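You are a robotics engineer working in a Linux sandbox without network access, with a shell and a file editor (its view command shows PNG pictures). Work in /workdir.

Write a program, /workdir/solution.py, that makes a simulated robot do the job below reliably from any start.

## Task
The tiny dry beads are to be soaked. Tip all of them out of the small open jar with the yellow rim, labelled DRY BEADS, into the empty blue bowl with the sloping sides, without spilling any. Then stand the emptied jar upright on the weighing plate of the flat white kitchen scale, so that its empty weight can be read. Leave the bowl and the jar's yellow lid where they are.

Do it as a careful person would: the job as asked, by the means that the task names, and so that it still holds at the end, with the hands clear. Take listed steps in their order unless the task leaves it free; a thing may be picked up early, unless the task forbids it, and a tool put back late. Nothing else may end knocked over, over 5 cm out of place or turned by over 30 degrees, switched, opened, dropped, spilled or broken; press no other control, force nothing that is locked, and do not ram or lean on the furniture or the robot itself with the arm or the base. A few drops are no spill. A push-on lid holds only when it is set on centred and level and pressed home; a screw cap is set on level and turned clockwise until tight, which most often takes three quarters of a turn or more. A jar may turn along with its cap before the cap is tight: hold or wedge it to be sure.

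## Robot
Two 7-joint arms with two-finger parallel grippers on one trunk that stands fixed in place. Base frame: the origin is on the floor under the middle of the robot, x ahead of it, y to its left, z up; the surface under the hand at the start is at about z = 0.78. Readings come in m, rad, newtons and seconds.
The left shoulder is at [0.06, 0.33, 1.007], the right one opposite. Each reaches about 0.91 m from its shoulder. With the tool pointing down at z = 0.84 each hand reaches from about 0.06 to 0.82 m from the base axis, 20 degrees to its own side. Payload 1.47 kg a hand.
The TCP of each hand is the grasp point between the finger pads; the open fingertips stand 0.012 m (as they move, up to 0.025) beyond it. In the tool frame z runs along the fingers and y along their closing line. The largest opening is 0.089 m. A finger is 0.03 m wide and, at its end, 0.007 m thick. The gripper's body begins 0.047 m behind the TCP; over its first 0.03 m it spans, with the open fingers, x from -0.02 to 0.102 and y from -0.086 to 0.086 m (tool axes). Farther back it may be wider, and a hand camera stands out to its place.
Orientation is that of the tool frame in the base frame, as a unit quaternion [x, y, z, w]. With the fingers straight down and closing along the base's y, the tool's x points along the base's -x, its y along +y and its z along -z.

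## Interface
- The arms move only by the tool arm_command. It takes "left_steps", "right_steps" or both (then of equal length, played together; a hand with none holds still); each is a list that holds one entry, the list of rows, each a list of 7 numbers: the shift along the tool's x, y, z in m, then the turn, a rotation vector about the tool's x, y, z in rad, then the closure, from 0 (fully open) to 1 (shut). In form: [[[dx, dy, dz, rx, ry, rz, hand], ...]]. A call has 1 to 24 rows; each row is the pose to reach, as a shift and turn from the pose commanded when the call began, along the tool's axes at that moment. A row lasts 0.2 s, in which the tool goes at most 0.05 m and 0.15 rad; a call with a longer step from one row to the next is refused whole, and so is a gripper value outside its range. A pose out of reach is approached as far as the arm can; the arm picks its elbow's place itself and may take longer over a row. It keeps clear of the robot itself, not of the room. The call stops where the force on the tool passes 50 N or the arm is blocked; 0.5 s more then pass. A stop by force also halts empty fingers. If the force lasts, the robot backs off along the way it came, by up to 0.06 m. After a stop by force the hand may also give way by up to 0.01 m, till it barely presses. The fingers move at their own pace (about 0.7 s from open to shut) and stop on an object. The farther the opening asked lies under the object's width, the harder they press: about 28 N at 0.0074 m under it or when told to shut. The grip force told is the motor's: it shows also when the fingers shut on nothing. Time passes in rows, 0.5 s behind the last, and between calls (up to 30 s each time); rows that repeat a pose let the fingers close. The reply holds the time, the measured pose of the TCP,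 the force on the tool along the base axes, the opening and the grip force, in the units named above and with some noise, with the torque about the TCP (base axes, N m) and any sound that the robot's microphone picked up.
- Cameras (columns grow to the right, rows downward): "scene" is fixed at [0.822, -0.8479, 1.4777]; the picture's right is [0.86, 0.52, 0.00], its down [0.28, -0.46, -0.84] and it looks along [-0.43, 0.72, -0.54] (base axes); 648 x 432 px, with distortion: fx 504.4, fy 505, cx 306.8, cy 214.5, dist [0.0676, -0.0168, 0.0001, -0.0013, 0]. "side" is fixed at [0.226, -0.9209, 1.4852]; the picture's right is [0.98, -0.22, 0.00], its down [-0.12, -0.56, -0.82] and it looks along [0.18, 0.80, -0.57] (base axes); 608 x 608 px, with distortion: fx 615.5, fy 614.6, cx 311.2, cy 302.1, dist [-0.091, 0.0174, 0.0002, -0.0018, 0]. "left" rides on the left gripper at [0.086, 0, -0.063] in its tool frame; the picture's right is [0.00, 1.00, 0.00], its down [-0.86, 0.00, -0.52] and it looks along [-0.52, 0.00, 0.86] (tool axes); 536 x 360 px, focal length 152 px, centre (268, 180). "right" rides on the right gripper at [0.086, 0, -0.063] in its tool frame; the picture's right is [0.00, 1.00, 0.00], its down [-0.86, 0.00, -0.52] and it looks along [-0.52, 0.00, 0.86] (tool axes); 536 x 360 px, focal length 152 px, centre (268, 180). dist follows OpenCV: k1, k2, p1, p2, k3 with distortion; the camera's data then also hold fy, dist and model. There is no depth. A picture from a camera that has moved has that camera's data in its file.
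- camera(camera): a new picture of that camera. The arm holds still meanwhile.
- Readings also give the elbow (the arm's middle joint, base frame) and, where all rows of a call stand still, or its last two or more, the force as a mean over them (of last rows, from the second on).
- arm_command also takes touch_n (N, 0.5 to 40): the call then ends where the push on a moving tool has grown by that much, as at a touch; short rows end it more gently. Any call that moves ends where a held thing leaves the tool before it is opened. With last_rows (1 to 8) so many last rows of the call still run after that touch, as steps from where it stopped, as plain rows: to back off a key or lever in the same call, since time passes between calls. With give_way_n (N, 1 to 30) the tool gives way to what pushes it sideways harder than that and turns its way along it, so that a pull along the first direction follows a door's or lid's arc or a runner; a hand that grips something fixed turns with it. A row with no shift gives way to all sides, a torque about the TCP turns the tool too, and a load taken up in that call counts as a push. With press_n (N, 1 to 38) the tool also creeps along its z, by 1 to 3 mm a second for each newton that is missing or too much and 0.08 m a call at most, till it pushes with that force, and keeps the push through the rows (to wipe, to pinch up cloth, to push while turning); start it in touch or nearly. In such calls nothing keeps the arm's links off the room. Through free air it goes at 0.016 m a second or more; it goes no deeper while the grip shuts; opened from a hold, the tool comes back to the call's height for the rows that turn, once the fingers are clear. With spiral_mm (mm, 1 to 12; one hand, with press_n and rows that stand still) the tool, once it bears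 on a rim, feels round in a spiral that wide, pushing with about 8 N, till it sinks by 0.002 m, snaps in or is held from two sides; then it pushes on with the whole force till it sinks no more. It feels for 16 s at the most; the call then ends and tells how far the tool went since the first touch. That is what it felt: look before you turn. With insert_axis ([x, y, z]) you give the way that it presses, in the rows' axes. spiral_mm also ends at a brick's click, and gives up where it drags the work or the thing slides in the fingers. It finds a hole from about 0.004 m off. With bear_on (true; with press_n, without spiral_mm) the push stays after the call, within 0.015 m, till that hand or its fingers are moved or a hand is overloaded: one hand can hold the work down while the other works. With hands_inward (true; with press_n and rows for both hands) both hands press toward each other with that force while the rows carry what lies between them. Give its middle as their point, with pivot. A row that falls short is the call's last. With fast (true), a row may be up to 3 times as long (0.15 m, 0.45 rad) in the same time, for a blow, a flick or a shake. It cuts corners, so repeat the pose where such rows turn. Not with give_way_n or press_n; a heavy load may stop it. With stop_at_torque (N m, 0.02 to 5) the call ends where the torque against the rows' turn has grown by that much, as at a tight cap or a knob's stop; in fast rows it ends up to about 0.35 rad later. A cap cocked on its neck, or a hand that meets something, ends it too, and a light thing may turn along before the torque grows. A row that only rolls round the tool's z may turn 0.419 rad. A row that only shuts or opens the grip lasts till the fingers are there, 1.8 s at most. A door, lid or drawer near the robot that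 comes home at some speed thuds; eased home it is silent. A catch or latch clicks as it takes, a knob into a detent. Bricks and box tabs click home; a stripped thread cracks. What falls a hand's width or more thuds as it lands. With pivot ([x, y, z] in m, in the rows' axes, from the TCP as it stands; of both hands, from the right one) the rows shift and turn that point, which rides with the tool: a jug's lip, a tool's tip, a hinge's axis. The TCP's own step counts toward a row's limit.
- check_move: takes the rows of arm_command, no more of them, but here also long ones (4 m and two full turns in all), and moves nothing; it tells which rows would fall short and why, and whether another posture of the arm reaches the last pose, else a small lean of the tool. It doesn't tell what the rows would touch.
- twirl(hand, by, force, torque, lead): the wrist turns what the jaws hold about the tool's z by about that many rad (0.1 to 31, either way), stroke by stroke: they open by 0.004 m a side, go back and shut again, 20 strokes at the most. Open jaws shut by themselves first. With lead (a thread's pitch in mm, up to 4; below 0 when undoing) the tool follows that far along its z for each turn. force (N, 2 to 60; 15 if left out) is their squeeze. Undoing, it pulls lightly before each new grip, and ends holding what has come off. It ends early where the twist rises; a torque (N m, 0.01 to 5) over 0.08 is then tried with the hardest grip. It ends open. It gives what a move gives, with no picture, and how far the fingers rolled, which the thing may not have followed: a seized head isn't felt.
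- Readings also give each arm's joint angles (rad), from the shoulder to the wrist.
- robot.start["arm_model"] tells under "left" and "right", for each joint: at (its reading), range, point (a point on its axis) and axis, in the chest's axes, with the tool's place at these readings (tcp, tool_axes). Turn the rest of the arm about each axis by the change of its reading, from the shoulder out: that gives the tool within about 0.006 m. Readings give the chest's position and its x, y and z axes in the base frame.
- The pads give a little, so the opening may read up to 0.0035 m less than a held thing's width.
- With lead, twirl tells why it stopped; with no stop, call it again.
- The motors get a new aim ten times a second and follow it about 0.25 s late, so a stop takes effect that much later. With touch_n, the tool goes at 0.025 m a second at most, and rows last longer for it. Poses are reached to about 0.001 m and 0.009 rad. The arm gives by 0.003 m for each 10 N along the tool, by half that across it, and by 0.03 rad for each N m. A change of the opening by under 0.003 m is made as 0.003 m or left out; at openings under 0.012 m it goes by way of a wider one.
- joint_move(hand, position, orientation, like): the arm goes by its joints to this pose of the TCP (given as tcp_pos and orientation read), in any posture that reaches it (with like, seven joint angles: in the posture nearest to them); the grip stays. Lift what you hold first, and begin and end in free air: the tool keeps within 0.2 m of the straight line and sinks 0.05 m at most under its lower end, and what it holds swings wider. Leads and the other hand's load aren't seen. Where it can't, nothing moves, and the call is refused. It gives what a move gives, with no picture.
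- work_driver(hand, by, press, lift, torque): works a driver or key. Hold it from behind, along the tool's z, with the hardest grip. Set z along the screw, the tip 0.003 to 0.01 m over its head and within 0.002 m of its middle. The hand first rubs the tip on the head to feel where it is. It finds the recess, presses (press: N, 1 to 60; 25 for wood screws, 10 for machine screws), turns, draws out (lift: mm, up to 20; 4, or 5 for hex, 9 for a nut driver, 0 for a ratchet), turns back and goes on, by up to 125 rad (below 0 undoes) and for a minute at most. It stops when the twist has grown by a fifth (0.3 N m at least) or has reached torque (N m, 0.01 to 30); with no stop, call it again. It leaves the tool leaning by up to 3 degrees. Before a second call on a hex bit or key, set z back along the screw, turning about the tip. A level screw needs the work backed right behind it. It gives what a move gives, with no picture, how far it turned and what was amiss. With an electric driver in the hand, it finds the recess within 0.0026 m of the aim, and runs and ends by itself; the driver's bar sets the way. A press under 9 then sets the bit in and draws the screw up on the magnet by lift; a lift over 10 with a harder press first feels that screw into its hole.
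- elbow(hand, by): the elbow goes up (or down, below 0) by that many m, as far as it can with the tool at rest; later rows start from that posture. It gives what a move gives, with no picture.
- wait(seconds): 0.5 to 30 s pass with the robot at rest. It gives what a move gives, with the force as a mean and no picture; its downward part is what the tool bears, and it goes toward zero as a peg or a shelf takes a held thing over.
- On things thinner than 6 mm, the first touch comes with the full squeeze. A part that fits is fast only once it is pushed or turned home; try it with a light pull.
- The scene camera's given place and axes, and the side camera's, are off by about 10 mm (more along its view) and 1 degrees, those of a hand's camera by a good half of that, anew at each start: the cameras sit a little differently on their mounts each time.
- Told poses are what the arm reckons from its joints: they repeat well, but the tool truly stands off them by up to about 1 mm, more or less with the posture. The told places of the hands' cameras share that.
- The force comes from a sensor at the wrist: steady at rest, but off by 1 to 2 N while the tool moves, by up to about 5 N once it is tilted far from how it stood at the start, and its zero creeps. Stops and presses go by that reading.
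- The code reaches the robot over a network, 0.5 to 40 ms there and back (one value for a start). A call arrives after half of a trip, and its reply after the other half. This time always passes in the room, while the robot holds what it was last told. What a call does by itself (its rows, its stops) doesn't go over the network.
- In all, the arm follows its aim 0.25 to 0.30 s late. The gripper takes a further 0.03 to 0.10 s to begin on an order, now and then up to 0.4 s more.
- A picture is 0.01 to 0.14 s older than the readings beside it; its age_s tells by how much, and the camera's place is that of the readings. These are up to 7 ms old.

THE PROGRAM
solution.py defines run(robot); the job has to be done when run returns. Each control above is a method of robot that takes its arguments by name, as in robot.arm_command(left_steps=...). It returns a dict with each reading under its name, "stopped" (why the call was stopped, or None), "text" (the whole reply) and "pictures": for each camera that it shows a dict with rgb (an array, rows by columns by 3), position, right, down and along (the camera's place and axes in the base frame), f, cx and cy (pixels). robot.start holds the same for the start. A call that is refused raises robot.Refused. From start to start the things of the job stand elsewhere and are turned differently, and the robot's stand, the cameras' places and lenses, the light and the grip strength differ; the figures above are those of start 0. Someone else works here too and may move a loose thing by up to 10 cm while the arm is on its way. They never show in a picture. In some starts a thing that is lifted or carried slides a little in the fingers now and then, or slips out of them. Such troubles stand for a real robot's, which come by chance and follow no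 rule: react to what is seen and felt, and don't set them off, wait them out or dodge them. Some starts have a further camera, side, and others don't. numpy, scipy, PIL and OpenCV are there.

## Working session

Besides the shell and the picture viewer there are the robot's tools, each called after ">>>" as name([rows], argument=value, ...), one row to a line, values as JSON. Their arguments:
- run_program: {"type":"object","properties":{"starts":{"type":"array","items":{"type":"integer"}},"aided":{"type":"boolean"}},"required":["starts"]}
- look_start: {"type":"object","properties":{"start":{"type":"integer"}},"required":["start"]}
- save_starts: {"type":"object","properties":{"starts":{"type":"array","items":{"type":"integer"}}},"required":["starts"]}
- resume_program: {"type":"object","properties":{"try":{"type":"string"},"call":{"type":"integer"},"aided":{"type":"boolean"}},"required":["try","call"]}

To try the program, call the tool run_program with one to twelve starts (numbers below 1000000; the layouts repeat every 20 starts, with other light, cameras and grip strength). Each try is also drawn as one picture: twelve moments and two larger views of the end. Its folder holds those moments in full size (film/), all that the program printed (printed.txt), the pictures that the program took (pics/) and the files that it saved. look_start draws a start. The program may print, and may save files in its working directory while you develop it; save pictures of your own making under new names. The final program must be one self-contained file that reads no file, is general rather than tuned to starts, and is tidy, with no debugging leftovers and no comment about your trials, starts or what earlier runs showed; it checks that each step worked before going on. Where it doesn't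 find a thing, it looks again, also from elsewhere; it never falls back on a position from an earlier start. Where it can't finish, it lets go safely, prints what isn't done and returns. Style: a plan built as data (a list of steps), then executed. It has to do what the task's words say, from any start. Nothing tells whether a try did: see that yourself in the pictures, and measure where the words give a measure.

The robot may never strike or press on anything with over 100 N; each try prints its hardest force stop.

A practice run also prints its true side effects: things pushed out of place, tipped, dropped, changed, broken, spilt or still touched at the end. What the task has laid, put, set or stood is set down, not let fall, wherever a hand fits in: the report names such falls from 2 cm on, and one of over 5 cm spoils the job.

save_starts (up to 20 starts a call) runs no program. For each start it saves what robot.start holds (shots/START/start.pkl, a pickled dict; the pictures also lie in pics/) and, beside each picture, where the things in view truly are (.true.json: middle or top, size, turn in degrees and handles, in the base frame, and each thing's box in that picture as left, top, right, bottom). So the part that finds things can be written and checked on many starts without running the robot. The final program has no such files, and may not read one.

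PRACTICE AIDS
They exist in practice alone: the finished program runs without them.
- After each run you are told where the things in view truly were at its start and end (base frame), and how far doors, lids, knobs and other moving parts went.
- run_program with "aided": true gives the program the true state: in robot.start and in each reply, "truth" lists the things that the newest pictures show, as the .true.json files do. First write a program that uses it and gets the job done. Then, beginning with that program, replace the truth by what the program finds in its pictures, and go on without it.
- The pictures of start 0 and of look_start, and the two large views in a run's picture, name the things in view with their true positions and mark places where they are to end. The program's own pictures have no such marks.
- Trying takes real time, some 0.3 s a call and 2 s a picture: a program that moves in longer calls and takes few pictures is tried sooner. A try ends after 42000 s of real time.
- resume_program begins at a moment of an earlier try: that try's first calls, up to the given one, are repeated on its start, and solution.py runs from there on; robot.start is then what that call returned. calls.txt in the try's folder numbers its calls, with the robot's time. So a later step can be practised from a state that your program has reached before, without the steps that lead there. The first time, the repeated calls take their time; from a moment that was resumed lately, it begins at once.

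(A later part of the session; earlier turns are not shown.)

View /workdir/view/s.png

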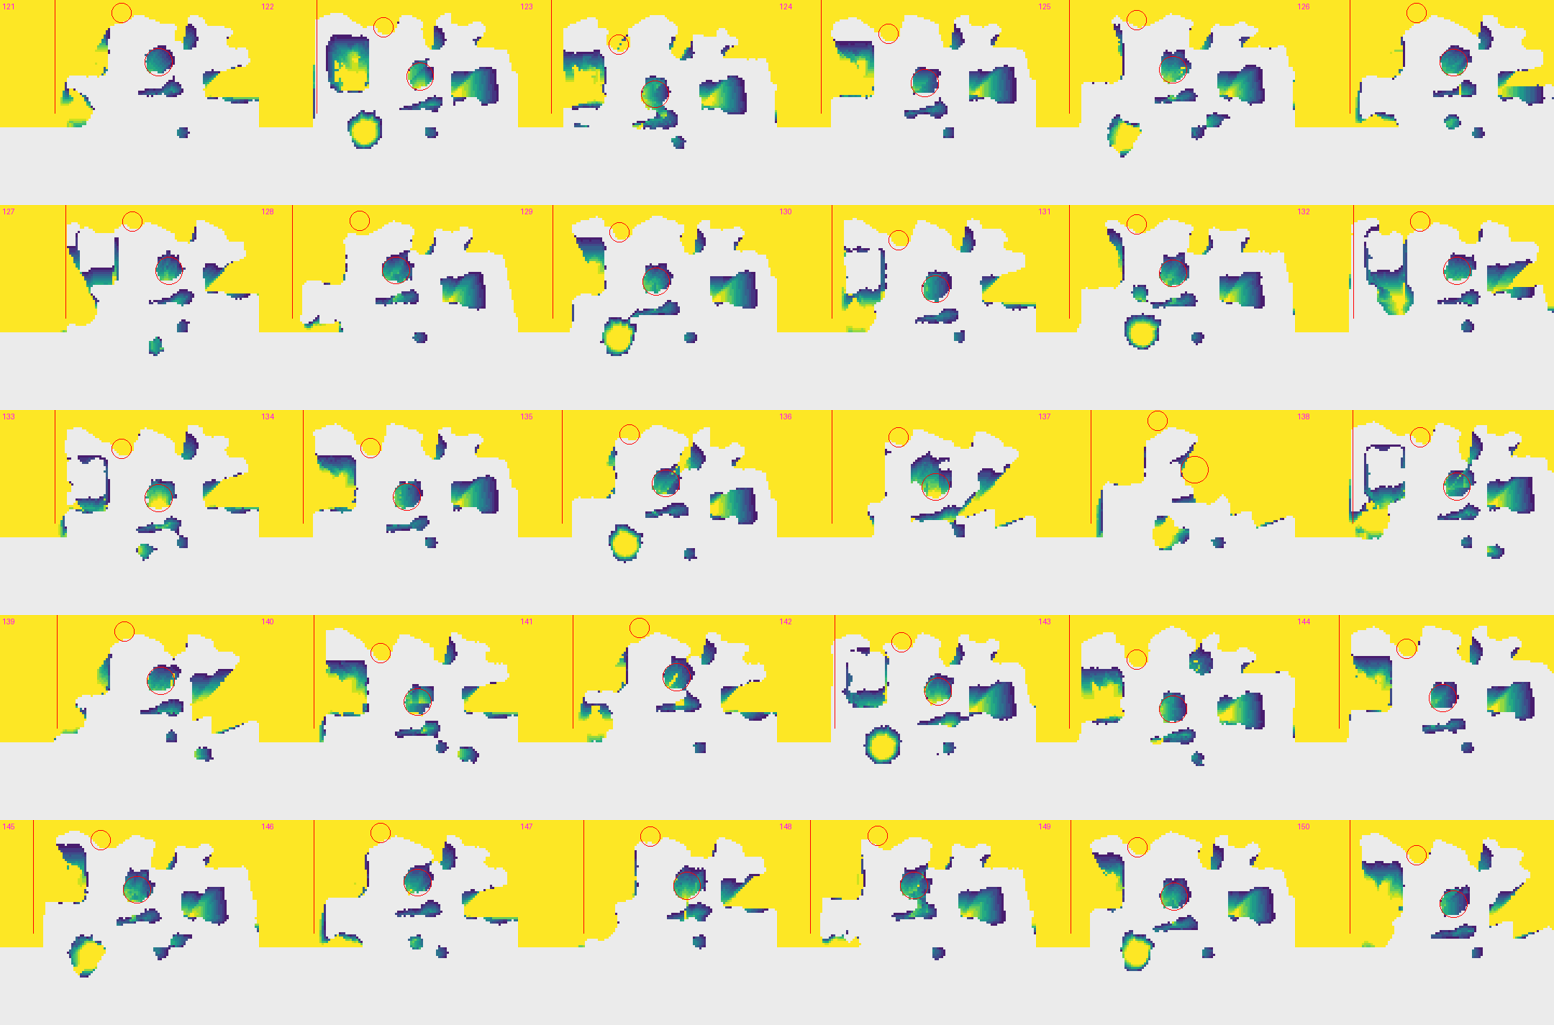

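```bash
cd /workdir && ls dev && wc -l dev/p_*.py && cat dev/p_see.py
```

```text
base.py
build.sh
cal.pkl
clean.py
digest.py
ends.py
exp1.py
kin.py
logs.py
marks.pkl
old_job_1.py
old_map_1.py
p_arm.py
p_job.py
p_map.py
p_see.py
plan0.py
see.py
sheet.py
show.py
slides.py
spare_grip.py
t_cal.py
t_grip.py
t_grip2.py
t_hand.py
t_map.py
t_maps.py
t_off.py
t_plan.py
t_ring.py
t_room.py
t_spot.py
t_survey.py
vis.py
wrap.py
x_elbow.py
  175 dev/p_arm.py
  360 dev/p_job.py
   56 dev/p_map.py
  285 dev/p_see.py
  876 total
"""Tip the dry beads into the blue bowl, then stand the emptied jar on the kitchen scale.

Everything is found with the hand cameras. A hand pose is (x, y, z, heading, lean): the fingers
close along a level line, and with a positive lean they point toward the heading while the camera
hangs low behind them. Lowering the lean of a hand that holds the jar tips the jar.
"""
from collections import namedtuple

import cv2
import numpy as np
from scipy import ndimage
from scipy.optimize import least_squares
from scipy.spatial.transform import Rotation

rad = np.radians
UP = np.array([0.0, 0.0, 1.0])

# The things, in metres. Heights count from what a thing stands on.
TABLE = 0.78
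AREA = np.array([[0.10, -0.70], [1.05, 0.50]])
JAR_RADIUS, JAR_HEIGHT, RING_RADIUS, RING_HEIGHT = 0.028, 0.053, 0.022, 0.040
BOWL_RADIUS, BOWL_HEIGHT, BOWL_DEPTH = 0.066, 0.059, 0.053
SCALE_HEIGHT, PLATE_HALF = 0.018, 0.070
# Places on the scale, from its button: x away from the reader, y to the reader's left.
SCALE_OUTLINE = np.array([[-0.025, -0.030], [0.195, 0.140]])
DISPLAY = np.array([[-0.011, 0.026], [0.011, 0.084]])
PLATE = np.array([0.103, 0.055])

# The hand camera's mount, and four corners of the open fingertips, in the tool frame.
CAMERA_PLACE = np.array([0.0858, 0.0, -0.0628])
CAMERA_AXES = np.array([[0, 1, 0], [-0.8562, 0, -0.5167], [-0.5167, 0, 0.8562]])
FINGER_CORNERS = np.array([[0.0182, -0.0474, 0.0081], [-0.0106, -0.0442, 0.0089],
                           [0.0182, 0.0474, 0.0081], [-0.0106, 0.0442, 0.0089]])
# The right half of what the open gripper hides in that camera's picture, in pixels from its centre.
GRIPPER_OUTLINE = np.array([[0, 126], [80, 126], [48, 52], [50, 22], [86, 22], [118, 80], [242, 180], [0, 180]])

# The arm: left shoulder, link sizes, and the hand as balls (x, y, z, radius) in the tool frame.
SHOULDER = np.array([0.06, 0.33, 1.007])
UPPER_ARM, FOREARM, FOREARM_KINK, WRIST_OFFSET, FLANGE = 0.2977, 0.3512, 0.2225, 0.076, 0.247
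HAND = np.array([[0.008, -0.048, 0.008, 0.012], [0.008, 0.048, 0.008, 0.012], [0, -0.066, -0.055, 0.022],
                 [0, 0.066, -0.055, 0.022], [0.087, 0, -0.075, 0.020], [-0.035, 0, -0.100, 0.025],
                 [0, 0, -0.080, 0.040], [0, 0, -0.130, 0.045], [0, 0, -0.190, 0.045], [0, 0, -0.260, 0.050]])
# The held jar likewise, where it is gripped and where it hangs after sliding in the fingers.
HELD_JAR = np.array([[0, 0, 0.008, 0.034], [0.008, 0, 0.017, 0.034]])
# The empty hand travels at FLIGHT or higher. Under the lamp, beyond this x, the wrist keeps below this z.
FLIGHT, HEADROOM = 0.93, (0.58, 1.21)
PARK = (0.29, 0.56, 1.08, 150, 0)
LOOKOUTS = [[(0.42, 0.34, 1.02, 90, -10), (0.58, 0.16, 1.00, 180, -25), (0.42, 0.08, 1.02, 90, -10)],
            [(0.34, 0.42, 0.98, 110, -10), (0.54, 0.30, 0.96, 180, -25), (0.52, 0.00, 0.96, 70, 0),
             (0.32, 0.10, 0.98, 90, -10)]]

# The grip on the jar, and the pour: the lip in the tool frame, and its height over the rim by tip.
GRIP_HEIGHT, GRIP_BACK, SQUEEZE, HELD_WIDTH, EMPTY_WIDTH = 0.032, 0.005, 0.48, 0.055, 0.048
POURING_LEAN, CARRYING_LEANS = rad(42), rad([22, 32, 42])
LIP, LIP_SHORT = np.array([-0.029, 0, -0.001]), 0.008
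LIP_OVER_RIM = rad([0, 40, 80, 128, 140]), [0.076, 0.066, 0.037, 0.034, 0.044]
TIPS = rad([0, 20, 40, 60, 80, 100, 115, 128, 140])
HEADINGS = rad(np.arange(-60, 421, 7.5))
ATTEMPTS = 8


# ---------------------------------------------------------------- geometry

def unit(v):
    return v / np.maximum(np.linalg.norm(v, axis=-1, keepdims=True), 1e-9)


def dot(a, b):
    return (a * b).sum(-1)


def stack(*parts):
    return np.stack(np.broadcast_arrays(*parts), -1)


def toward(heading):
    return stack(np.cos(heading), np.sin(heading), 0.0)


def angle_about(axis, a, b):
    return np.arctan2(dot(np.cross(a, b), axis), dot(a, b))


def nearest_turn(angle, near):
    return angle + 2 * np.pi * np.round((near - angle) / (2 * np.pi))


def gap(a, b):
    """Level distance between two places."""
    return np.linalg.norm(a[..., :2] - b[..., :2], axis=-1)


def circle(radius, count=24):
    return radius * toward(np.linspace(0, 2 * np.pi, count, endpoint=False))


def frame(corners, grow, count=6):
    """Points along the sides of a rectangle that is grown by a margin, its corners left out."""
    (x0, y0), (x1, y1) = corners
    share = np.linspace(0.15, 0.85, count)
    xs, ys = x0 + share * (x1 - x0), y0 + share * (y1 - y0)
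    return np.concatenate([stack(xs, y0 - grow), stack(xs, y1 + grow),
                           stack(x0 - grow, ys), stack(x1 + grow, ys)])


def grid(*ticks):
    return np.stack(np.meshgrid(*ticks, indexing="ij"), -1)


def refine(score, guess, span):
    """The best value within span of guess and its score, by ever finer grids."""
    best, span = np.array(guess, float), np.array(span, float)
    for count in (13, 5, 5, 5):
        offsets = [np.linspace(-s, s, count if s else 1) for s in span]
        trials = best + grid(*offsets).reshape(-1, len(span))
        scores = score(trials)
        best, span = trials[np.argmax(scores)], span * 2 / (count - 1)
    return best, scores.max()


def plane(area, height, step):
    return grid(*(np.arange(low, high, step) for low, high in area.T), [height])[:, :, 0]


def around(place, reach=0.14):
    return place[:2] + [[-reach], [reach]]


def peaks(score, area, height, step, count):
    """The highest local maxima of a score over a level area, best first."""
    places = plane(area, height, step)
    scores = np.concatenate([score(strip) for strip in np.array_split(places, len(places) // 40 + 1)])
    top = scores == ndimage.maximum_filter(scores, int(0.05 / step))
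    return places[top][np.argsort(-scores[top])[:count]]


# ---------------------------------------------------------------- seeing

def calibrate(pictures):
    """How a hand camera sits on its mount (shift and turn), from where it sees the fingertips."""
    corner, zoom = np.array([130, 180]), 4
    grey = np.max([p["rgb"].mean(2) for p in pictures], 0)[corner[1]:290, corner[0]:406]
    dark = cv2.resize(grey, None, fx=zoom, fy=zoom) < np.percentile(grey, [5, 60]).mean()
    labels, _ = ndimage.label(cv2.morphologyEx(np.uint8(dark), cv2.MORPH_OPEN, np.ones((13, 13))))
    fingers = [np.nonzero(labels == k + 1) for k in np.argsort(np.bincount(labels.flat)[1:])[-2:]]
    if len(fingers) < 2:
        return None
    marks = []
    for (v, u), inward in zip(sorted(fingers, key=lambda f: f[1].mean()), (1, -1)):
        depth = np.where(v < v.min() + 40 * zoom, inward * u, -np.inf)
        marks += [[u[v < v.min() + 10].mean() + 0.5, v.min()],
                  [inward * depth.max() + (inward > 0), v[depth > depth.max() - zoom].mean() + 0.5]]
    seen = corner + np.array(marks) / zoom - [pictures[0]["cx"], pictures[0]["cy"]]

    def misfit(mount):
        local = (FINGER_CORNERS - CAMERA_PLACE) @ CAMERA_AXES.T - mount[:3]
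        local = local @ Rotation.from_rotvec(mount[3:]).as_matrix()
        pixels = pictures[0]["f"] * local[:, :2] / local[:, 2:]
        return np.r_[(pixels - seen).ravel() / 0.3, mount / [0.004, 0.004, 0.008, 0.009, 0.009, 0.009]]

    fit = least_squares(misfit, np.zeros(6), x_scale=0.005)
    return fit.x if fit.cost < 30 else None


class View:
    """A hand camera's picture as colour features, balanced on the white of the gripper's body."""

    def __init__(self, picture, mount):
        told = np.array([picture[k] for k in ("right", "down", "along")])
        self.origin = picture["position"] + mount[:3] @ told
        self.axes = Rotation.from_rotvec(mount[3:]).as_matrix().T @ told
        self.focal, self.centre = picture["f"], np.array([picture["cx"], picture["cy"]]) - 0.5
        rgb = np.float32(picture["rgb"])
        white = np.median(rgb[325:355, 200:336], (0, 1)) + 1
        red, green, blue = cv2.split(rgb * (white.mean() / white))
        level = (red + green + blue) / 3 + 20
        for side in (-1, 1):
            cv2.fillPoly(level, [np.int32(self.centre + GRIPPER_OUTLINE * [side, 1])], np.nan)
        self.light = np.log(level)
        self.yellow = (np.minimum(red, green) - blue) / level
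        self.blue = (np.minimum(green, blue) - red) / level
        self.green = (green - (red + blue) / 2) / level

    def project(self, points):
        """Pixels of points, and the pixels to a metre there."""
        local = (points - self.origin) @ self.axes.T
        scale = self.focal / np.maximum(local[..., 2:], 1e-3)
        return self.centre + local[..., :2] * scale, scale

    def read(self, feature, pixels):
        """A feature at pixels; NaN outside the picture and on the gripper."""
        flat = np.float32(pixels).reshape(1, -1, 2)
        parts = [cv2.remap(feature, flat[:, k:k + 30000], None, cv2.INTER_LINEAR, borderValue=np.nan)
                 for k in range(0, flat.shape[1], 30000)]
        return np.concatenate(parts, 1).reshape(pixels.shape[:-1])

    def at(self, feature, points):
        return self.read(feature, self.project(points)[0])


def pooled(views, evidence):
    """Mean evidence over the views and the last axis; what is hardly in view scores low."""
    total = seen = 0.0
    for view in views:
        values = evidence(view)
        total += np.nansum(values, -1) / values.shape[-1]
        seen += np.isfinite(values).mean(-1)
    return total / np.maximum(seen, min(len(views), 2))


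def ring_score(views, centres, ring=circle(RING_RADIUS)):
    """How well a thin yellow ring shows around each centre, up to 1."""
    def evidence(view):
        pixels, scale = view.project(centres[..., None, :] + ring)
        along = unit(np.roll(pixels, -1, -2) - np.roll(pixels, 1, -2))
        across = along[..., ::-1] * [1, -1] * np.maximum(0.005 * scale, 2.0)
        one, middle, other = (view.read(view.yellow, pixels + k * across) for k in (-1, 0, 1))
        ridge = middle - 0.8 * np.maximum(one, other) - 0.2 * np.minimum(one, other)
        return np.tanh(np.maximum(ridge, -0.05) / 0.35)
    return pooled(views, evidence)


def bowl_score(views, centres):
    """How well the edge of a blue disc shows around each centre, up to 1."""
    def evidence(view):
        inner, outer = (view.at(view.blue, centres[..., None, :] + circle(BOWL_RADIUS + d, 36))
                        for d in (-0.005, 0.005))
        return np.tanh((np.maximum(inner, 0) - np.maximum(outer, 0)) / 0.25)
    return pooled(views, evidence)


def on_scale(poses, points):
    """Base-frame places of points on scales that stand at poses (button x, y and yaw)."""
    ahead, left = toward(poses[..., 2:]), toward(poses[..., 2:] + np.pi / 2)
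    button = stack(poses[..., 0], poses[..., 1], TABLE + SCALE_HEIGHT)
    return button[..., None, :] + ahead * points[:, :1] + left * points[:, 1:2]


def button_score(views, centres):
    """How well a dark button on a light ground shows at each centre, up to 1."""
    def evidence(view):
        inner, outer = (view.at(view.light, centres[..., None, :] + circle(r, 8)) for r in (0.006, 0.015))
        return np.tanh((outer.min(-1, keepdims=True) - inner) / 0.6)
    return pooled(views, evidence)


def scale_score(views, poses):
    """How well the scale's button, greenish display and outline show at each pose, up to 1."""
    def step(view, feature, corners):
        inner, outer = (view.at(feature, on_scale(poses, frame(corners, d))) for d in (-0.004, 0.004))
        return inner - outer
    button = button_score(views, on_scale(poses, np.zeros((1, 2)))[..., 0, :])
    display = pooled(views, lambda view: np.tanh(step(view, view.green, DISPLAY) / 0.06))
    outline = pooled(views, lambda view: np.tanh(step(view, view.light, SCALE_OUTLINE) / 0.15))
    return (button + display + outline) / 3


def spot_jars(views, footing, area=AREA):
    """Where the jar may stand, as (foot, score), the likeliest first. Footing gives places their height."""
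    def score(places):
        return ring_score(views, footing(places) + RING_HEIGHT * UP)
    found = [refine(score, p, [0.004, 0.004, 0]) for p in peaks(score, area, TABLE, 0.003, 4)]
    return [(footing(place), seen) for place, seen in sorted(found, key=lambda f: -f[1])]


def spot_bowl(views, area=AREA):
    """The middle of the bowl's rim, and its score."""
    def score(centres):
        return bowl_score(views, centres)
    return refine(score, peaks(score, area, TABLE + BOWL_HEIGHT, 0.005, 1)[0], [0.008, 0.008, 0])


def spot_scale(views, area=AREA):
    """The scale's pose (button x, y and yaw), and its score."""
    def score(poses):
        return scale_score(views, poses)
    buttons = peaks(lambda centres: button_score(views, centres), area, TABLE + SCALE_HEIGHT, 0.004, 12)
    poses = stack(buttons[:, :1], buttons[:, 1:2], rad(np.arange(-180, 180, 2))).reshape(-1, 3)
    return refine(score, poses[np.argmax(score(poses))], [0.005, 0.005, rad(4)])


def bead_share(view, middle, radius):
    """The share of a level disc that shows the colour of the beads."""
    disc = np.concatenate([circle(r, 48) for r in np.linspace(0.1, 1, 12) * radius])
    return np.mean(view.at(view.yellow, middle + disc) > 0.3)
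```

```bash
cd /workdir && cat dev/p_map.py dev/p_arm.py
```

```text
class Room:
    """How high things may stand on the table: space is filled, from the table up, until the views
    show bare table behind it. Beside the table only the robot's own space counts as free."""

    CELL, FINE = 0.01, 0.004
    TALLEST, OWN_SPACE = 0.13, 0.45

    def __init__(self, views):
        self.cells, fine = plane(AREA, TABLE, self.CELL), plane(AREA, TABLE, self.FINE)
        voxels = self.cells[:, :, None] + np.arange(0, self.TALLEST, self.CELL)[:, None] * UP
        verdicts, votes = [self.judge(view, fine) for view in views], 0
        patches, _ = ndimage.label(self.wide(sum(verdicts) > 0))
        tabletop = patches == 1 + np.argmax(np.bincount(patches.flat, minlength=2)[1:])
        for view, verdict in zip(views, verdicts):
            rays = voxels - view.origin
            behind = view.origin + rays * (TABLE - view.origin[2]) / rays[..., 2:]
            votes += self.lookup(np.where(tabletop, verdict, -abs(verdict)), behind, self.FINE)
        filled = np.logical_and.accumulate(votes <= 0, -1)
        self.open_table = ndimage.distance_transform_edt(~filled[..., 0], self.CELL)
        labels, _ = ndimage.label(filled[..., 0] & (self.cells[..., 0] < self.OWN_SPACE))
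        filled[(labels > 0) & np.isin(labels, labels[0])] = False
        self.height, self.distances = filled.sum(-1) * self.CELL, {}

    @staticmethod
    def lookup(image, points, step):
        index = np.rint((points[..., :2] - AREA[0]) / step).astype(int)
        return image[tuple(np.clip(index[..., k], 0, image.shape[k] - 1) for k in (0, 1))]

    @staticmethod
    def judge(view, table):
        """A view's votes: 3 on wide stretches of plain grey, -1 on other things, 0 where it can't tell."""
        light, *colours = (view.at(cv2.GaussianBlur(feature, (0, 0), 1.0), table)
                           for feature in (view.light, view.yellow, view.blue, view.green))
        bend = np.abs(light - cv2.GaussianBlur(light, (0, 0), 1.5))
        shown = np.isfinite(bend) & (gap(table, view.origin) < 1.8 * (view.origin[2] - TABLE))
        shown &= ~ndimage.binary_dilation(light < np.nanpercentile(view.light, 75) - 1.0, iterations=3)
        grey = shown & (np.max(colours, 0) < 0.13)
        plain = grey & (bend < np.clip(7 * np.median(bend[grey]) if grey.any() else 0, 0.008, 0.025))
        return 4 * Room.wide(plain) - shown

    @staticmethod
    def wide(region):
        return ndimage.binary_opening(region, cv2.getStructuringElement(cv2.MORPH_ELLIPSE, (11, 11)))

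    def clearance(self, poses, balls, further):
        """The room left around balls that ride with the hand, among the clutter and further heights."""
        height = np.maximum(self.height, further)
        key = height.tobytes()
        if key not in self.distances:
            free = np.arange(0, 0.35, self.CELL) >= height[..., None]
            self.distances[key] = ndimage.distance_transform_edt(free, self.CELL) - self.CELL / 2
        centres = poses[..., None, :3] + balls[:, :3] @ np.swapaxes(tool_axes(poses), -1, -2)
        index = np.moveaxis(centres - self.cells[0, 0], -1, 0) / self.CELL
        return (ndimage.map_coordinates(self.distances[key], index, order=1, mode="nearest") - balls[:, 3]).min(-1)


# ---------------------------------------------------------------- the arms

class Hitch(Exception):
    """A step did not work; the job is made safe and planned anew."""


def tool_axes(poses):
    """The tool's x, y and z axes, as columns."""
    ahead, sin, cos = toward(poses[..., 3]), np.sin(poses[..., 4:]), np.cos(poses[..., 4:])
    return np.stack([-ahead * cos - UP * sin, np.cross(UP, ahead), ahead * sin - UP * cos], -1)


def pose_of(place, heading, lean):
    return stack(place[..., 0], place[..., 1], place[..., 2], heading, lean)


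def grip_pose(foot, heading, lean, lift=0.0):
    """The hand around a jar whose foot is lifted from a place."""
    return pose_of(foot - GRIP_BACK * toward(heading) + np.multiply.outer(GRIP_HEIGHT + lift, UP), heading, lean)


def pour_pose(rim, heading, lean, tip):
    """The hand that holds the jar tipped, with its lip over the middle of the bowl."""
    pose = pose_of(rim - LIP_SHORT * toward(heading), heading, lean - tip)
    pose[..., 2] += np.interp(tip, *LIP_OVER_RIM)
    pose[..., :3] -= tool_axes(pose) @ LIP
    return pose


def between(keys, step, turn):
    """Evenly spaced poses along the lines through key poses, at most a step and a turn apart."""
    keys = np.array(keys, float)
    legs = np.diff(keys, axis=0)
    rows = np.maximum(np.linalg.norm(legs[:, :3], axis=1) / step, np.linalg.norm(legs[:, 3:], axis=1) / turn)
    marks = np.r_[0, np.cumsum(rows + 1e-6)]
    samples = np.linspace(0, marks[-1], int(marks[-1]) + 2)[1:]
    return stack(*(np.interp(samples, marks, values) for values in keys.T))


class Arm:
    def __init__(self, robot, name, side):
        self.robot, self.name, self.side = robot, name, side
        self.shoulder = SHOULDER * [1, side, 1]
        self.reading, self.closure, self.mount = robot.start, 0.0, None

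    def bearing(self, place):
        return np.arctan2(place[..., 1] - self.shoulder[1], place[..., 0] - self.shoulder[0])

    def orientation(self):
        return Rotation.from_quat(self.reading[f"{self.name}_orientation"]).as_matrix()

    def pose(self):
        """The measured pose, its heading counted so that it tells how far the wrist is wound."""
        place, axes = np.array(self.reading[f"{self.name}_tcp_pos"]), self.orientation()
        heading = np.arctan2(-axes[0, 1], axes[1, 1])
        wound = self.bearing(place) + self.side * (np.pi + self.reading[f"{self.name}_joint angles"][6])
        return pose_of(place, nearest_turn(heading, wound), np.arctan2(-axes[2, 0], -axes[2, 2]))

    def wrist(self, poses):
        """The wrist's place from the shoulder, and its three joint angles, with the elbow up."""
        x, _, z = np.moveaxis(tool_axes(poses), -1, 0)
        wrist = flange = poses[..., :3] - FLANGE * z - self.shoulder
        for _ in range(10):
            span = np.clip(np.linalg.norm(wrist, axis=-1, keepdims=True), 0.08, UPPER_ARM + FOREARM - 1e-4)
            corner = np.arccos((FOREARM ** 2 + span ** 2 - UPPER_ARM ** 2) / (2 * FOREARM * span))
            slope, out = np.arcsin(unit(wrist)[..., 2:]) - corner - FOREARM_KINK, unit(wrist * [1, 1, 0])
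            forearm = out * np.cos(slope) + UP * np.sin(slope)
            aside = unit(forearm - dot(forearm, z)[..., None] * z)
            wrist = 0.4 * wrist + 0.6 * (flange - WRIST_OFFSET * aside)
        twist = -self.side * angle_about(forearm, np.cross(UP, out), np.cross(forearm, z))
        roll = -self.side * angle_about(z, aside, x)
        roll = nearest_turn(roll, self.side * (poses[..., 3] - self.bearing(poses)) - np.pi)
        return wrist, twist, np.arccos(np.clip(dot(forearm, z), -1, 1)), roll

    def ease(self, poses):
        """How easily the arm holds poses: 1 and more is easy, under 0 is beyond it."""
        wrist, twist, bend, roll = self.wrist(poses)
        span, back = np.linalg.norm(wrist, axis=-1), poses[..., :3] - FLANGE * tool_axes(poses)[..., 2]
        other = self.shoulder * [1, -1, 1]
        return np.minimum.reduce([
            (0.645 - span) / 0.035, (span - 0.17) / 0.08, (2.9 - abs(twist)) / 0.5,
            (bend - 0.2) / 0.4, (2.8 - bend) / 0.4, (3.0 - abs(roll)) / 0.4,
            (np.minimum(gap(back, other), gap(wrist + self.shoulder, other)) - 0.17) / 0.05,
            (wrist[..., 0] + 0.06) / 0.05,
            np.maximum(HEADROOM[0] - back[..., 0], HEADROOM[1] - back[..., 2]) / 0.05])

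    def rows(self, poses):
        axes = self.orientation()
        shifts = (poses[:, :3] - self.pose()[:3]) @ axes
        rows = np.c_[shifts, Rotation.from_matrix(axes.T @ tool_axes(poses)).as_rotvec()]
        lead_in = between([np.zeros(6), rows[0]], 0.049, 0.145)
        return {f"{self.name}_steps": [[[*row, self.closure] for row in np.r_[lead_in, rows[1:]].tolist()]]}

    def can_follow(self, poses):
        return f"{self.name} hand would fall short" not in self.robot.check_move(**self.rows(poses))

    def move(self, keys, step=0.045, turn=0.13, touch=None):
        """Go through key poses. Returns whether it felt a touch; raises if it ends short otherwise."""
        poses = between([self.pose(), *keys], step, turn)
        for part in np.array_split(poses, -(-len(poses) // 18)):
            self.reading = self.robot.arm_command(**self.rows(part), **({"touch_n": touch} if touch else {}))
            stopped, miss = self.reading["stopped"], abs(self.pose() - part[-1])
            if self.closure and not self.holding():
                raise Hitch("the jar left the fingers")
            if stopped and touch:
                return True
            if stopped or miss[:3].max() > 0.008 or miss[3:].max() > 0.05:
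                raise Hitch(f"the {self.name} hand did not get there: {stopped or 'out of reach'}")
        return False

    def rise(self, height=FLIGHT):
        pose = self.pose()
        if pose[2] < height - 0.005:
            self.move([pose_of(pose[:3] + (height - pose[2]) * UP, *pose[3:])], step=0.025)

    def swing(self, keys):
        """Poses through key poses on arcs about the shoulder."""
        polar = [np.r_[gap(k, self.shoulder), self.bearing(k), k[2:]] for k in keys]
        way = np.concatenate([np.linspace(a, b, 9)[1:] for a, b in zip(polar, polar[1:])])
        way[:, :2] = (self.shoulder + way[:, :1] * toward(way[:, 1]))[:, :2]
        return way

    def fly(self, goal):
        """Take the empty hand to a pose above all things, drawn in on the way where that is easier."""
        self.rise()
        start = self.pose()
        drawn = [pose_of((self.shoulder + 0.42 * toward(self.bearing(p))) * [1, 1, 0] + 0.96 * UP, p[3], 0.0)
                 for p in (start, goal)]
        direct, roundabout = self.swing([start, goal]), self.swing([start, *drawn, goal])
        easy = self.ease(direct).min() >= min(0.7, self.ease(roundabout).min() - 0.1)
        try:
            self.move(direct if easy else roundabout)
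        except Hitch:
            if self.reading["stopped"]:
                raise
            self.rise(0.99)
            self.go_by_joints(drawn[1] + [0, 0, 0.06, 0, 0])
            self.move([goal])
        if abs(np.sin(self.reading[f"{self.name}_joint angles"][1:3]).prod()) > 0.2:
            self.reading = self.robot.elbow(hand=self.name, by=0.1)

    def go_by_joints(self, goal):
        posture = [-self.side * self.bearing(goal), 0, 0, 2, *self.wrist(goal)[1:]]
        self.reading = self.robot.joint_move(
            hand=self.name, position=goal[:3].tolist(), like=[float(q) for q in posture],
            orientation=Rotation.from_matrix(tool_axes(goal)).as_quat().tolist())

    def station(self, x, y, z, heading, lean):
        """A pose given for the left arm, in metres and degrees, mirrored for this one."""
        return np.array([x, self.side * y, z, self.side * rad(heading), rad(lean)])

    def park(self):
        if gap(self.pose(), self.station(*PARK)) > 0.02:
            self.fly(self.station(*PARK))

    def wait(self, seconds):
        self.reading = self.robot.wait(seconds=seconds)

    def set_fingers(self, closure):
        self.closure = closure
        self.reading = self.robot.arm_command(**{f"{self.name}_steps": [[[0, 0, 0, 0, 0, 0, closure]]]})

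    def holding(self):
        return self.closure > 0 and self.width() > EMPTY_WIDTH

    def width(self):
        return self.reading[f"{self.name}_gripper_width"]

    def picture(self):
        return self.robot.camera(camera=self.name)["pictures"][self.name]

    def look(self):
        return View(self.picture(), self.mount)
```

```bash
cd /workdir && cat dev/p_job.py
```

```text
# ---------------------------------------------------------------- the job

Step = namedtuple("Step", "what action arguments", defaults=[()])


def strain(margin):
    return np.maximum(1 - margin, 0) ** 2 + 3 * np.maximum(0.3 - margin, 0)


class Job:
    def __init__(self, robot):
        self.robot = robot
        self.arms = [Arm(robot, "right", -1), Arm(robot, "left", 1)]
        self.jar = self.bowl = self.scale = self.room = None
        self.lean, self.poured, self.weighed = POURING_LEAN, False, False

    # What stands where.

    def plate(self):
        return on_scale(self.scale, PLATE[None])[0]

    def off_scale(self, places):
        """How far places lie outside the scale's outline; below 0 inside it."""
        offset = places - on_scale(self.scale, SCALE_OUTLINE.mean(0)[None])[0]
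        local = stack(*(dot(offset, toward(self.scale[2] + turn)) for turn in (0, np.pi / 2)))
        return (abs(local) - np.ptp(SCALE_OUTLINE, axis=0) / 2).max(-1)

    def clearance(self, poses, balls, bowl=True, scale=True):
        """The room around the hand, with or without the bowl and the scale as obstacles."""
        cells = self.room.cells
        return self.room.clearance(poses, balls, np.maximum(
            bowl * (gap(cells, self.bowl) < BOWL_RADIUS + 0.003) * (BOWL_HEIGHT + 0.005),
            scale * (self.off_scale(cells) < 0.003) * (SCALE_HEIGHT + 0.001)))

    def footing(self, places):
        """Places brought to the height of the table or, where that stands, of the scale."""
        return stack(places[..., 0], places[..., 1], TABLE + SCALE_HEIGHT * (self.off_scale(places) < 0))

    def see_jar(self, view, place, reach):
        """The likeliest foot of the jar within reach of a place, and its score."""
        return spot_jars([view], self.footing, around(place, reach))[0]

    def give_room(self, arm):
        for other in self.arms:
            if other is not arm:
                other.park()

    def look_over(self, arm, place, slant=0.0):
        """A close view of a place, from as near to the given slant off the vertical as the arm can."""
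        self.give_room(arm)
        heading, lean = grid(arm.side * HEADINGS, rad(np.arange(-40, 41, 10))).reshape(-1, 2).T
        poses = pose_of(place * [1, 1, 0] + FLIGHT * UP, heading, lean)
        camera, sight = tool_axes(poses) @ CAMERA_PLACE, lean + rad(22)
        back = (FLIGHT + camera[:, 2] - place[2]) * np.tan(sight)
        poses[:, :2] -= (camera + back[:, None] * toward(heading))[:, :2]
        cost = strain(arm.ease(poses)) + (sight - slant) ** 2 + 0.03 * abs(heading - arm.pose()[3])
        arm.fly(poses[cost.argmin()])
        return arm.look()

    def nearest_arm(self, place):
        return min(self.arms, key=lambda arm: gap(arm.shoulder, place))

    def survey(self):
        """Look over the table with both hands, then from other places, until everything is found."""
        pictures = {arm: [] for arm in self.arms}
        for lookouts in LOOKOUTS:
            for arm in self.arms:
                self.give_room(arm)
                for lookout in lookouts:
                    arm.fly(arm.station(*lookout))
                    pictures[arm].append(arm.picture())
                if arm.mount is None:
                    arm.mount = calibrate(pictures[arm])
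            missing = self.take_stock(pictures)
            if not missing:
                return
        raise Hitch(f"{missing} could not be made out")

    def take_stock(self, pictures):
        """Note the things and the clutter that the pictures show. Returns what is missing, if anything."""
        if any(arm.mount is None for arm in self.arms):
            return "the fingertips"
        views = [View(picture, arm.mount) for arm in self.arms for picture in pictures[arm]]
        (bowl, bowl_seen), (scale, scale_seen) = spot_bowl(views), spot_scale(views)
        if min(bowl_seen, scale_seen) < 0.3:
            return "the blue bowl" if bowl_seen < 0.3 else "the scale"
        self.bowl, self.scale, self.room = bowl, scale, Room(views)
        self.room.height[(gap(self.room.cells, bowl) < 0.1) | (self.off_scale(self.room.cells) < 0.03)] = 0
        for place, _ in spot_jars(views, self.footing):
            arm = self.nearest_arm(place)
            if gap(place, arm.shoulder) < 0.85:
                foot, score = self.see_jar(self.look_over(arm, place, rad(40)), place, 0.08)
                if score > 0.42:
                    self.jar = foot
                    self.room.height[gap(self.room.cells, foot) < 0.05] = 0
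                    return None
        return "the jar"

    # Which way the hand points. A stop is (cost, upright pose) for each of the HEADINGS.

    def standing_stop(self, arm, foot, lean):
        """The hand around a jar that stands at a place, or at each of several."""
        foot = foot[..., None, :]
        low, high = (grip_pose(foot, arm.side * HEADINGS, lean, lift) for lift in (0.0, 0.08))
        room = self.clearance(low, HAND, scale=foot[..., 2].max() < TABLE + 0.01)
        return strain(np.minimum(arm.ease(low), arm.ease(high))) + strain(room / 0.025), low

    def pouring_stop(self, arm):
        poses = pour_pose(self.bowl, arm.side * HEADINGS[:, None], POURING_LEAN, TIPS)
        room = self.clearance(poses, HAND, bowl=False)
        return strain(arm.ease(poses).min(1)) + strain(room.min(1) / 0.02), poses[:, 0]

    @staticmethod
    def easiest_way(arm, stops):
        """The cost of the easiest way through stops, and the pose at each."""
        total, ways = stops[0][0], [[pose] for pose in stops[0][1]]
        for (_, before), (cost, poses) in zip(stops, stops[1:]):
            line = np.linspace(before[:, None], poses[None], 8)[1:-1] + [0, 0, 0.03, 0, 0]
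            turn = abs(before[:, None, 3] - poses[None, :, 3])
            through = total[:, None] + 0.5 * strain(arm.ease(line).min(0)) + 0.03 * turn
            ways = [ways[k] + [pose] for k, pose in zip(through.argmin(0), poses)]
            total = through.min(0) + cost
        return total.min(), ways[total.argmin()]

    def next_pose(self, arm, stop):
        """The pose at a stop that the hand best goes on to from where it is."""
        return self.easiest_way(arm, [(np.zeros(1), arm.pose()[None]), stop])[1][1]

    def errand(self, arm, source, pour, target):
        """The cost, and the first pose, of taking the jar from source to target, pouring on the way or not."""
        options = [self.easiest_way(arm, [self.standing_stop(arm, source, lean),
                                          *([self.pouring_stop(arm)] if pour else []),
                                          self.standing_stop(arm, target, lean)])
                   for lean in ([POURING_LEAN] if pour else CARRYING_LEANS)]
        cost, poses = min(options, key=lambda option: option[0])
        return cost, poses[0]

    def open_spot(self, arms, near):
        """A place on the open table that all these arms reach well, near the places given."""
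        cells = self.room.cells[::3, ::3].reshape(-1, 3)
        room = np.minimum.reduce([self.room.open_table[::3, ::3].ravel(), self.off_scale(cells),
                                  gap(cells, self.bowl) - BOWL_RADIUS])
        roomy = room >= min(0.04, room.max())
        cells, room = cells[roomy], room[roomy]
        cost = strain(room / 0.11) + sum(gap(cells, place) for place in near)
        for arm in arms:
            cost += self.standing_stop(arm, cells, POURING_LEAN)[0].min(1)
        return cells[cost.argmin()]

    def low_way(self, arm, goal):
        """Poses that take the upright jar to above a goal, round things rather than high over them."""
        start, share = arm.pose(), np.linspace(0, 1, 41)[:, None]
        aside = np.cross(UP, unit((goal - start)[:3] * [1, 1, 0]))
        ways = []
        for bow, lag in grid(np.arange(-0.18, 0.19, 0.03), [-0.3, 0, 0.3]).reshape(-1, 2):
            way = start + share * (goal - start)
            way[:, :3] += min(1, 5 * gap(start, goal)) * bow * np.sin(np.pi * share) * aside
            way[:, 3:4] += lag * np.sin(np.pi * share) * (goal[3] - start[3])
            ways.append(way)
        ways, lifts = np.array(ways), np.arange(0.025, 0.16, 0.01)
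        ways[..., 2] = TABLE + GRIP_HEIGHT
        clear = self.clearance(ways[:, :, None] + np.outer(lifts, [0, 0, 1, 0, 0]), np.r_[HAND, HELD_JAR]) > 0.008
        lift = np.where(clear.any(-1), lifts[clear.argmax(-1)], lifts[-1])
        lift = ndimage.uniform_filter1d(ndimage.maximum_filter1d(lift, 5), 3)
        ways[..., 2] += lift
        near_edge = Room.lookup(self.room.open_table, ways[..., :3], Room.CELL) < 0.04
        lengths = gap(ways[:, 1:], ways[:, :-1])
        cost = (lengths * (1 + 3 * near_edge[:, 1:] + 60 * (lift[:, 1:] - lifts[0]))).sum(1)
        return ways[np.argmin(cost + strain(arm.ease(ways).min(1)))]

    # The steps.

    def pick_up(self, arm, pour, target):
        self.give_room(arm)
        self.weighed = False
        for _ in range(6):
            heading, self.lean = self.errand(arm, self.jar, pour, target)[1][3:]
            if self.close_in(arm, heading):
                break
        else:
            raise Hitch("the jar does not stay in one place")
        if arm.move([grip_pose(self.jar, heading, self.lean)], step=0.01, touch=3):
            raise Hitch("the hand met something beside the jar")
        arm.set_fingers(SQUEEZE)
        if abs(arm.width() - HELD_WIDTH) > 0.005:
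            arm.set_fingers(0.0)
            raise Hitch("the fingers did not close on the jar")

    def close_in(self, arm, heading):
        """Come down over the jar in stages; False if it turns out to stand elsewhere."""
        expected = self.jar
        arm.fly(grip_pose(expected, heading, self.lean, FLIGHT - expected[2] - GRIP_HEIGHT))
        self.jar, score = self.see_jar(arm.look(), expected, 0.14)
        if gap(self.jar, expected) > 0.02 and score > 0.25:
            return False
        if score < 0.42:
            raise Hitch("the jar is no longer where it was")
        for lift in (0.075, 0.045):
            if arm.move([grip_pose(self.jar, heading, self.lean, lift)], step=0.015, touch=3):
                raise Hitch("the hand met something over the jar")
            foot, score = self.see_jar(arm.look(), self.jar, 0.01)
            if score < 0.22 or gap(foot, self.jar) > 0.008:
                return False
        return True

    def carry(self, arm, goal):
        """Take the upright jar to a pose at least as high as the goal."""
        way = self.low_way(arm, goal)
        way[-1, 2] = max(way[-1, 2], goal[2])
        if way[0, 2] > arm.pose()[2] + 0.005:
            arm.move(way[:1], step=0.015)
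        arm.move(way[1:], step=0.02, turn=0.09)

    def pour(self, arm):
        barred = np.zeros(len(HEADINGS))
        for _ in range(5):
            cost, poses = self.pouring_stop(arm)
            heading = self.next_pose(arm, (cost + barred, poses))[3]
            way = pour_pose(self.bowl, heading, self.lean, TIPS)
            self.carry(arm, way[0])
            if not arm.can_follow(way):
                barred += 20 * (abs(arm.side * HEADINGS - heading) < rad(12))
            elif self.aim(arm, way):
                break
        else:
            raise Hitch("there is no good way to tip the jar over the bowl")
        arm.move(way[4:6], turn=0.05)
        arm.move(way[6:], turn=0.02)
        arm.wait(1.5)
        arm.move(way[-2:0:-1], turn=0.1)
        self.poured = bead_share(arm.look(), self.bowl - BOWL_DEPTH * UP, 0.03) > 0.03
        arm.move(way[:1], turn=0.1)
        if not self.poured:
            raise Hitch("no beads are seen in the bowl")

    def aim(self, arm, way):
        """Tip the jar part of the way, watching the bowl; False, and upright again, if that has moved."""
        for part in (way[1:3], way[3:4]):
            arm.move(part, step=0.015, turn=0.08)
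            bowl, score = spot_bowl([arm.look()], around(self.bowl))
            if score < 0.14 or gap(bowl, self.bowl) > 0.012:
                arm.move(way[1::-1] + [0, 0, 0.02, 0, 0], step=0.015, turn=0.08)
                if score < 0.14:
                    raise Hitch("the bowl is not under the jar")
                self.bowl = bowl
                return False
        return True

    def weigh(self, arm):
        for _ in range(4):
            plate = self.plate()
            heading = self.next_pose(arm, self.standing_stop(arm, plate, self.lean))[3]
            self.carry(arm, grip_pose(plate - 0.08 * toward(heading), heading, self.lean, 0.03))
            scale, score = spot_scale([arm.look()], around(self.scale))
            if score < 0.3:
                raise Hitch("the scale is no longer where it was")
            if gap(on_scale(scale, PLATE[None])[0], plate) < 0.02:
                return self.set_down(arm, plate, heading)
            self.scale = scale
        raise Hitch("the scale does not stay in one place")

    def set_down(self, arm, foot, heading=None):
        """Stand the jar at a place by touch, let go, and see that it stays standing."""
        if heading is None:
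            heading = self.next_pose(arm, self.standing_stop(arm, foot, self.lean))[3]
        self.carry(arm, grip_pose(foot, heading, self.lean))
        if not arm.move([grip_pose(foot, heading, self.lean, -0.006)], step=0.004, touch=2):
            raise Hitch("nothing was felt under the jar")
        if arm.pose()[2] > foot[2] + GRIP_HEIGHT + 0.024:
            raise Hitch("something is in the way under the jar")
        arm.set_fingers(0.0)
        arm.rise()
        self.jar, score = self.see_jar(arm.look(), foot, 0.03)
        if score < 0.35:
            raise Hitch("the jar is not seen standing where it was put")

    def check_jar(self, arm):
        """Look into the jar from above: it has to be empty and well within the plate."""
        view = self.look_over(arm, self.jar)
        scale, score = spot_scale([view], around(self.scale))
        self.scale = scale if score > 0.3 else self.scale
        self.jar, score = self.see_jar(view, self.jar, 0.03)
        if bead_share(view, self.jar + RING_HEIGHT * UP, 0.012) > 0.02:
            self.poured = False
            raise Hitch("beads are left in the jar")
        self.weighed = score > 0.35 and gap(self.jar, self.plate()) < PLATE_HALF - JAR_RADIUS
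        if not self.weighed:
            raise Hitch("the jar does not stand on the weighing plate")

    def let_go(self):
        """Stand a held jar down on the open table, and lift the open hands away."""
        for arm in self.arms:
            if arm.holding():
                try:
                    pose = arm.pose() + [0, 0, 0.015, 0, 0]
                    arm.move([pose, [*pose[:4], self.lean]], turn=0.07)
                    self.set_down(arm, self.open_spot([arm], [pose]))
                except Hitch:
                    if arm.holding():
                        arm.move([grip_pose(arm.pose()[:3] * [1, 1, 0] + TABLE * UP, *arm.pose()[3:], -0.006)],
                                 step=0.004, touch=2)
            if arm.closure:
                arm.set_fingers(0.0)
            arm.rise()

    def clear_hands(self):
        for arm in self.arms:
            arm.park()

    # The plans.

    def preparation(self):
        return [Step("free the hands", self.let_go), Step("find the jar, the bowl and the scale", self.survey)]

    def plan(self):
        """The steps that are left, with one hand if it reaches everything well, else with both in turn."""
        pour, plate = not self.poured, self.plate()
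        spot = self.open_spot(self.arms, [self.bowl if pour else self.jar, plate])
        shares = [[(arm, self.jar, pour, plate)] for arm in self.arms]
        shares += [[(first, self.jar, pour and early, spot), (second, spot, pour and not early, plate)]
                   for first, second in (self.arms, self.arms[::-1]) for early in (True, False)]
        errands = min(shares, key=lambda share: sum(
            self.errand(*errand)[0] + 0.5 + 0.2 * (k > 0 and errand[2]) for k, errand in enumerate(share)))
        steps = []
        for arm, _, pours, target in errands:
            steps.append(Step("pick up the jar", self.pick_up, (arm, pours, target)))
            if pours:
                steps.append(Step("tip the beads into the bowl", self.pour, (arm,)))
            if target is spot:
                steps.append(Step("stand the jar where the other hand reaches it", self.set_down, (arm, spot)))
        return steps + [Step("stand the jar on the scale", self.weigh, (arm,)),
                        Step("confirm that the empty jar stands on the scale", self.check_jar, (arm,))]

    def retreat(self):
        return [Step("free the hands", self.let_go), Step("take the hands clear", self.clear_hands)]


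def execute(robot, steps):
    """Carry out steps in their order; False as soon as one does not work."""
    for step in steps:
        try:
            step.action(*step.arguments)
        except (Hitch, robot.Refused) as trouble:
            print(f"Could not {step.what}: {trouble}.")
            return False
    return True


def run(robot):
    job = Job(robot)
    for _ in range(ATTEMPTS):
        if execute(robot, job.preparation()) and execute(robot, job.plan()):
            break
    clear = execute(robot, job.retreat())
    goals = {"tipping all the beads into the bowl": job.poured, "standing the jar on the scale": job.weighed,
             "taking the hands clear": clear}
    undone = [goal for goal, done in goals.items() if not done]
    print(f"Not done: {', '.join(undone)}." if undone else "Done: the beads are in the bowl, the jar is on the scale.")
```

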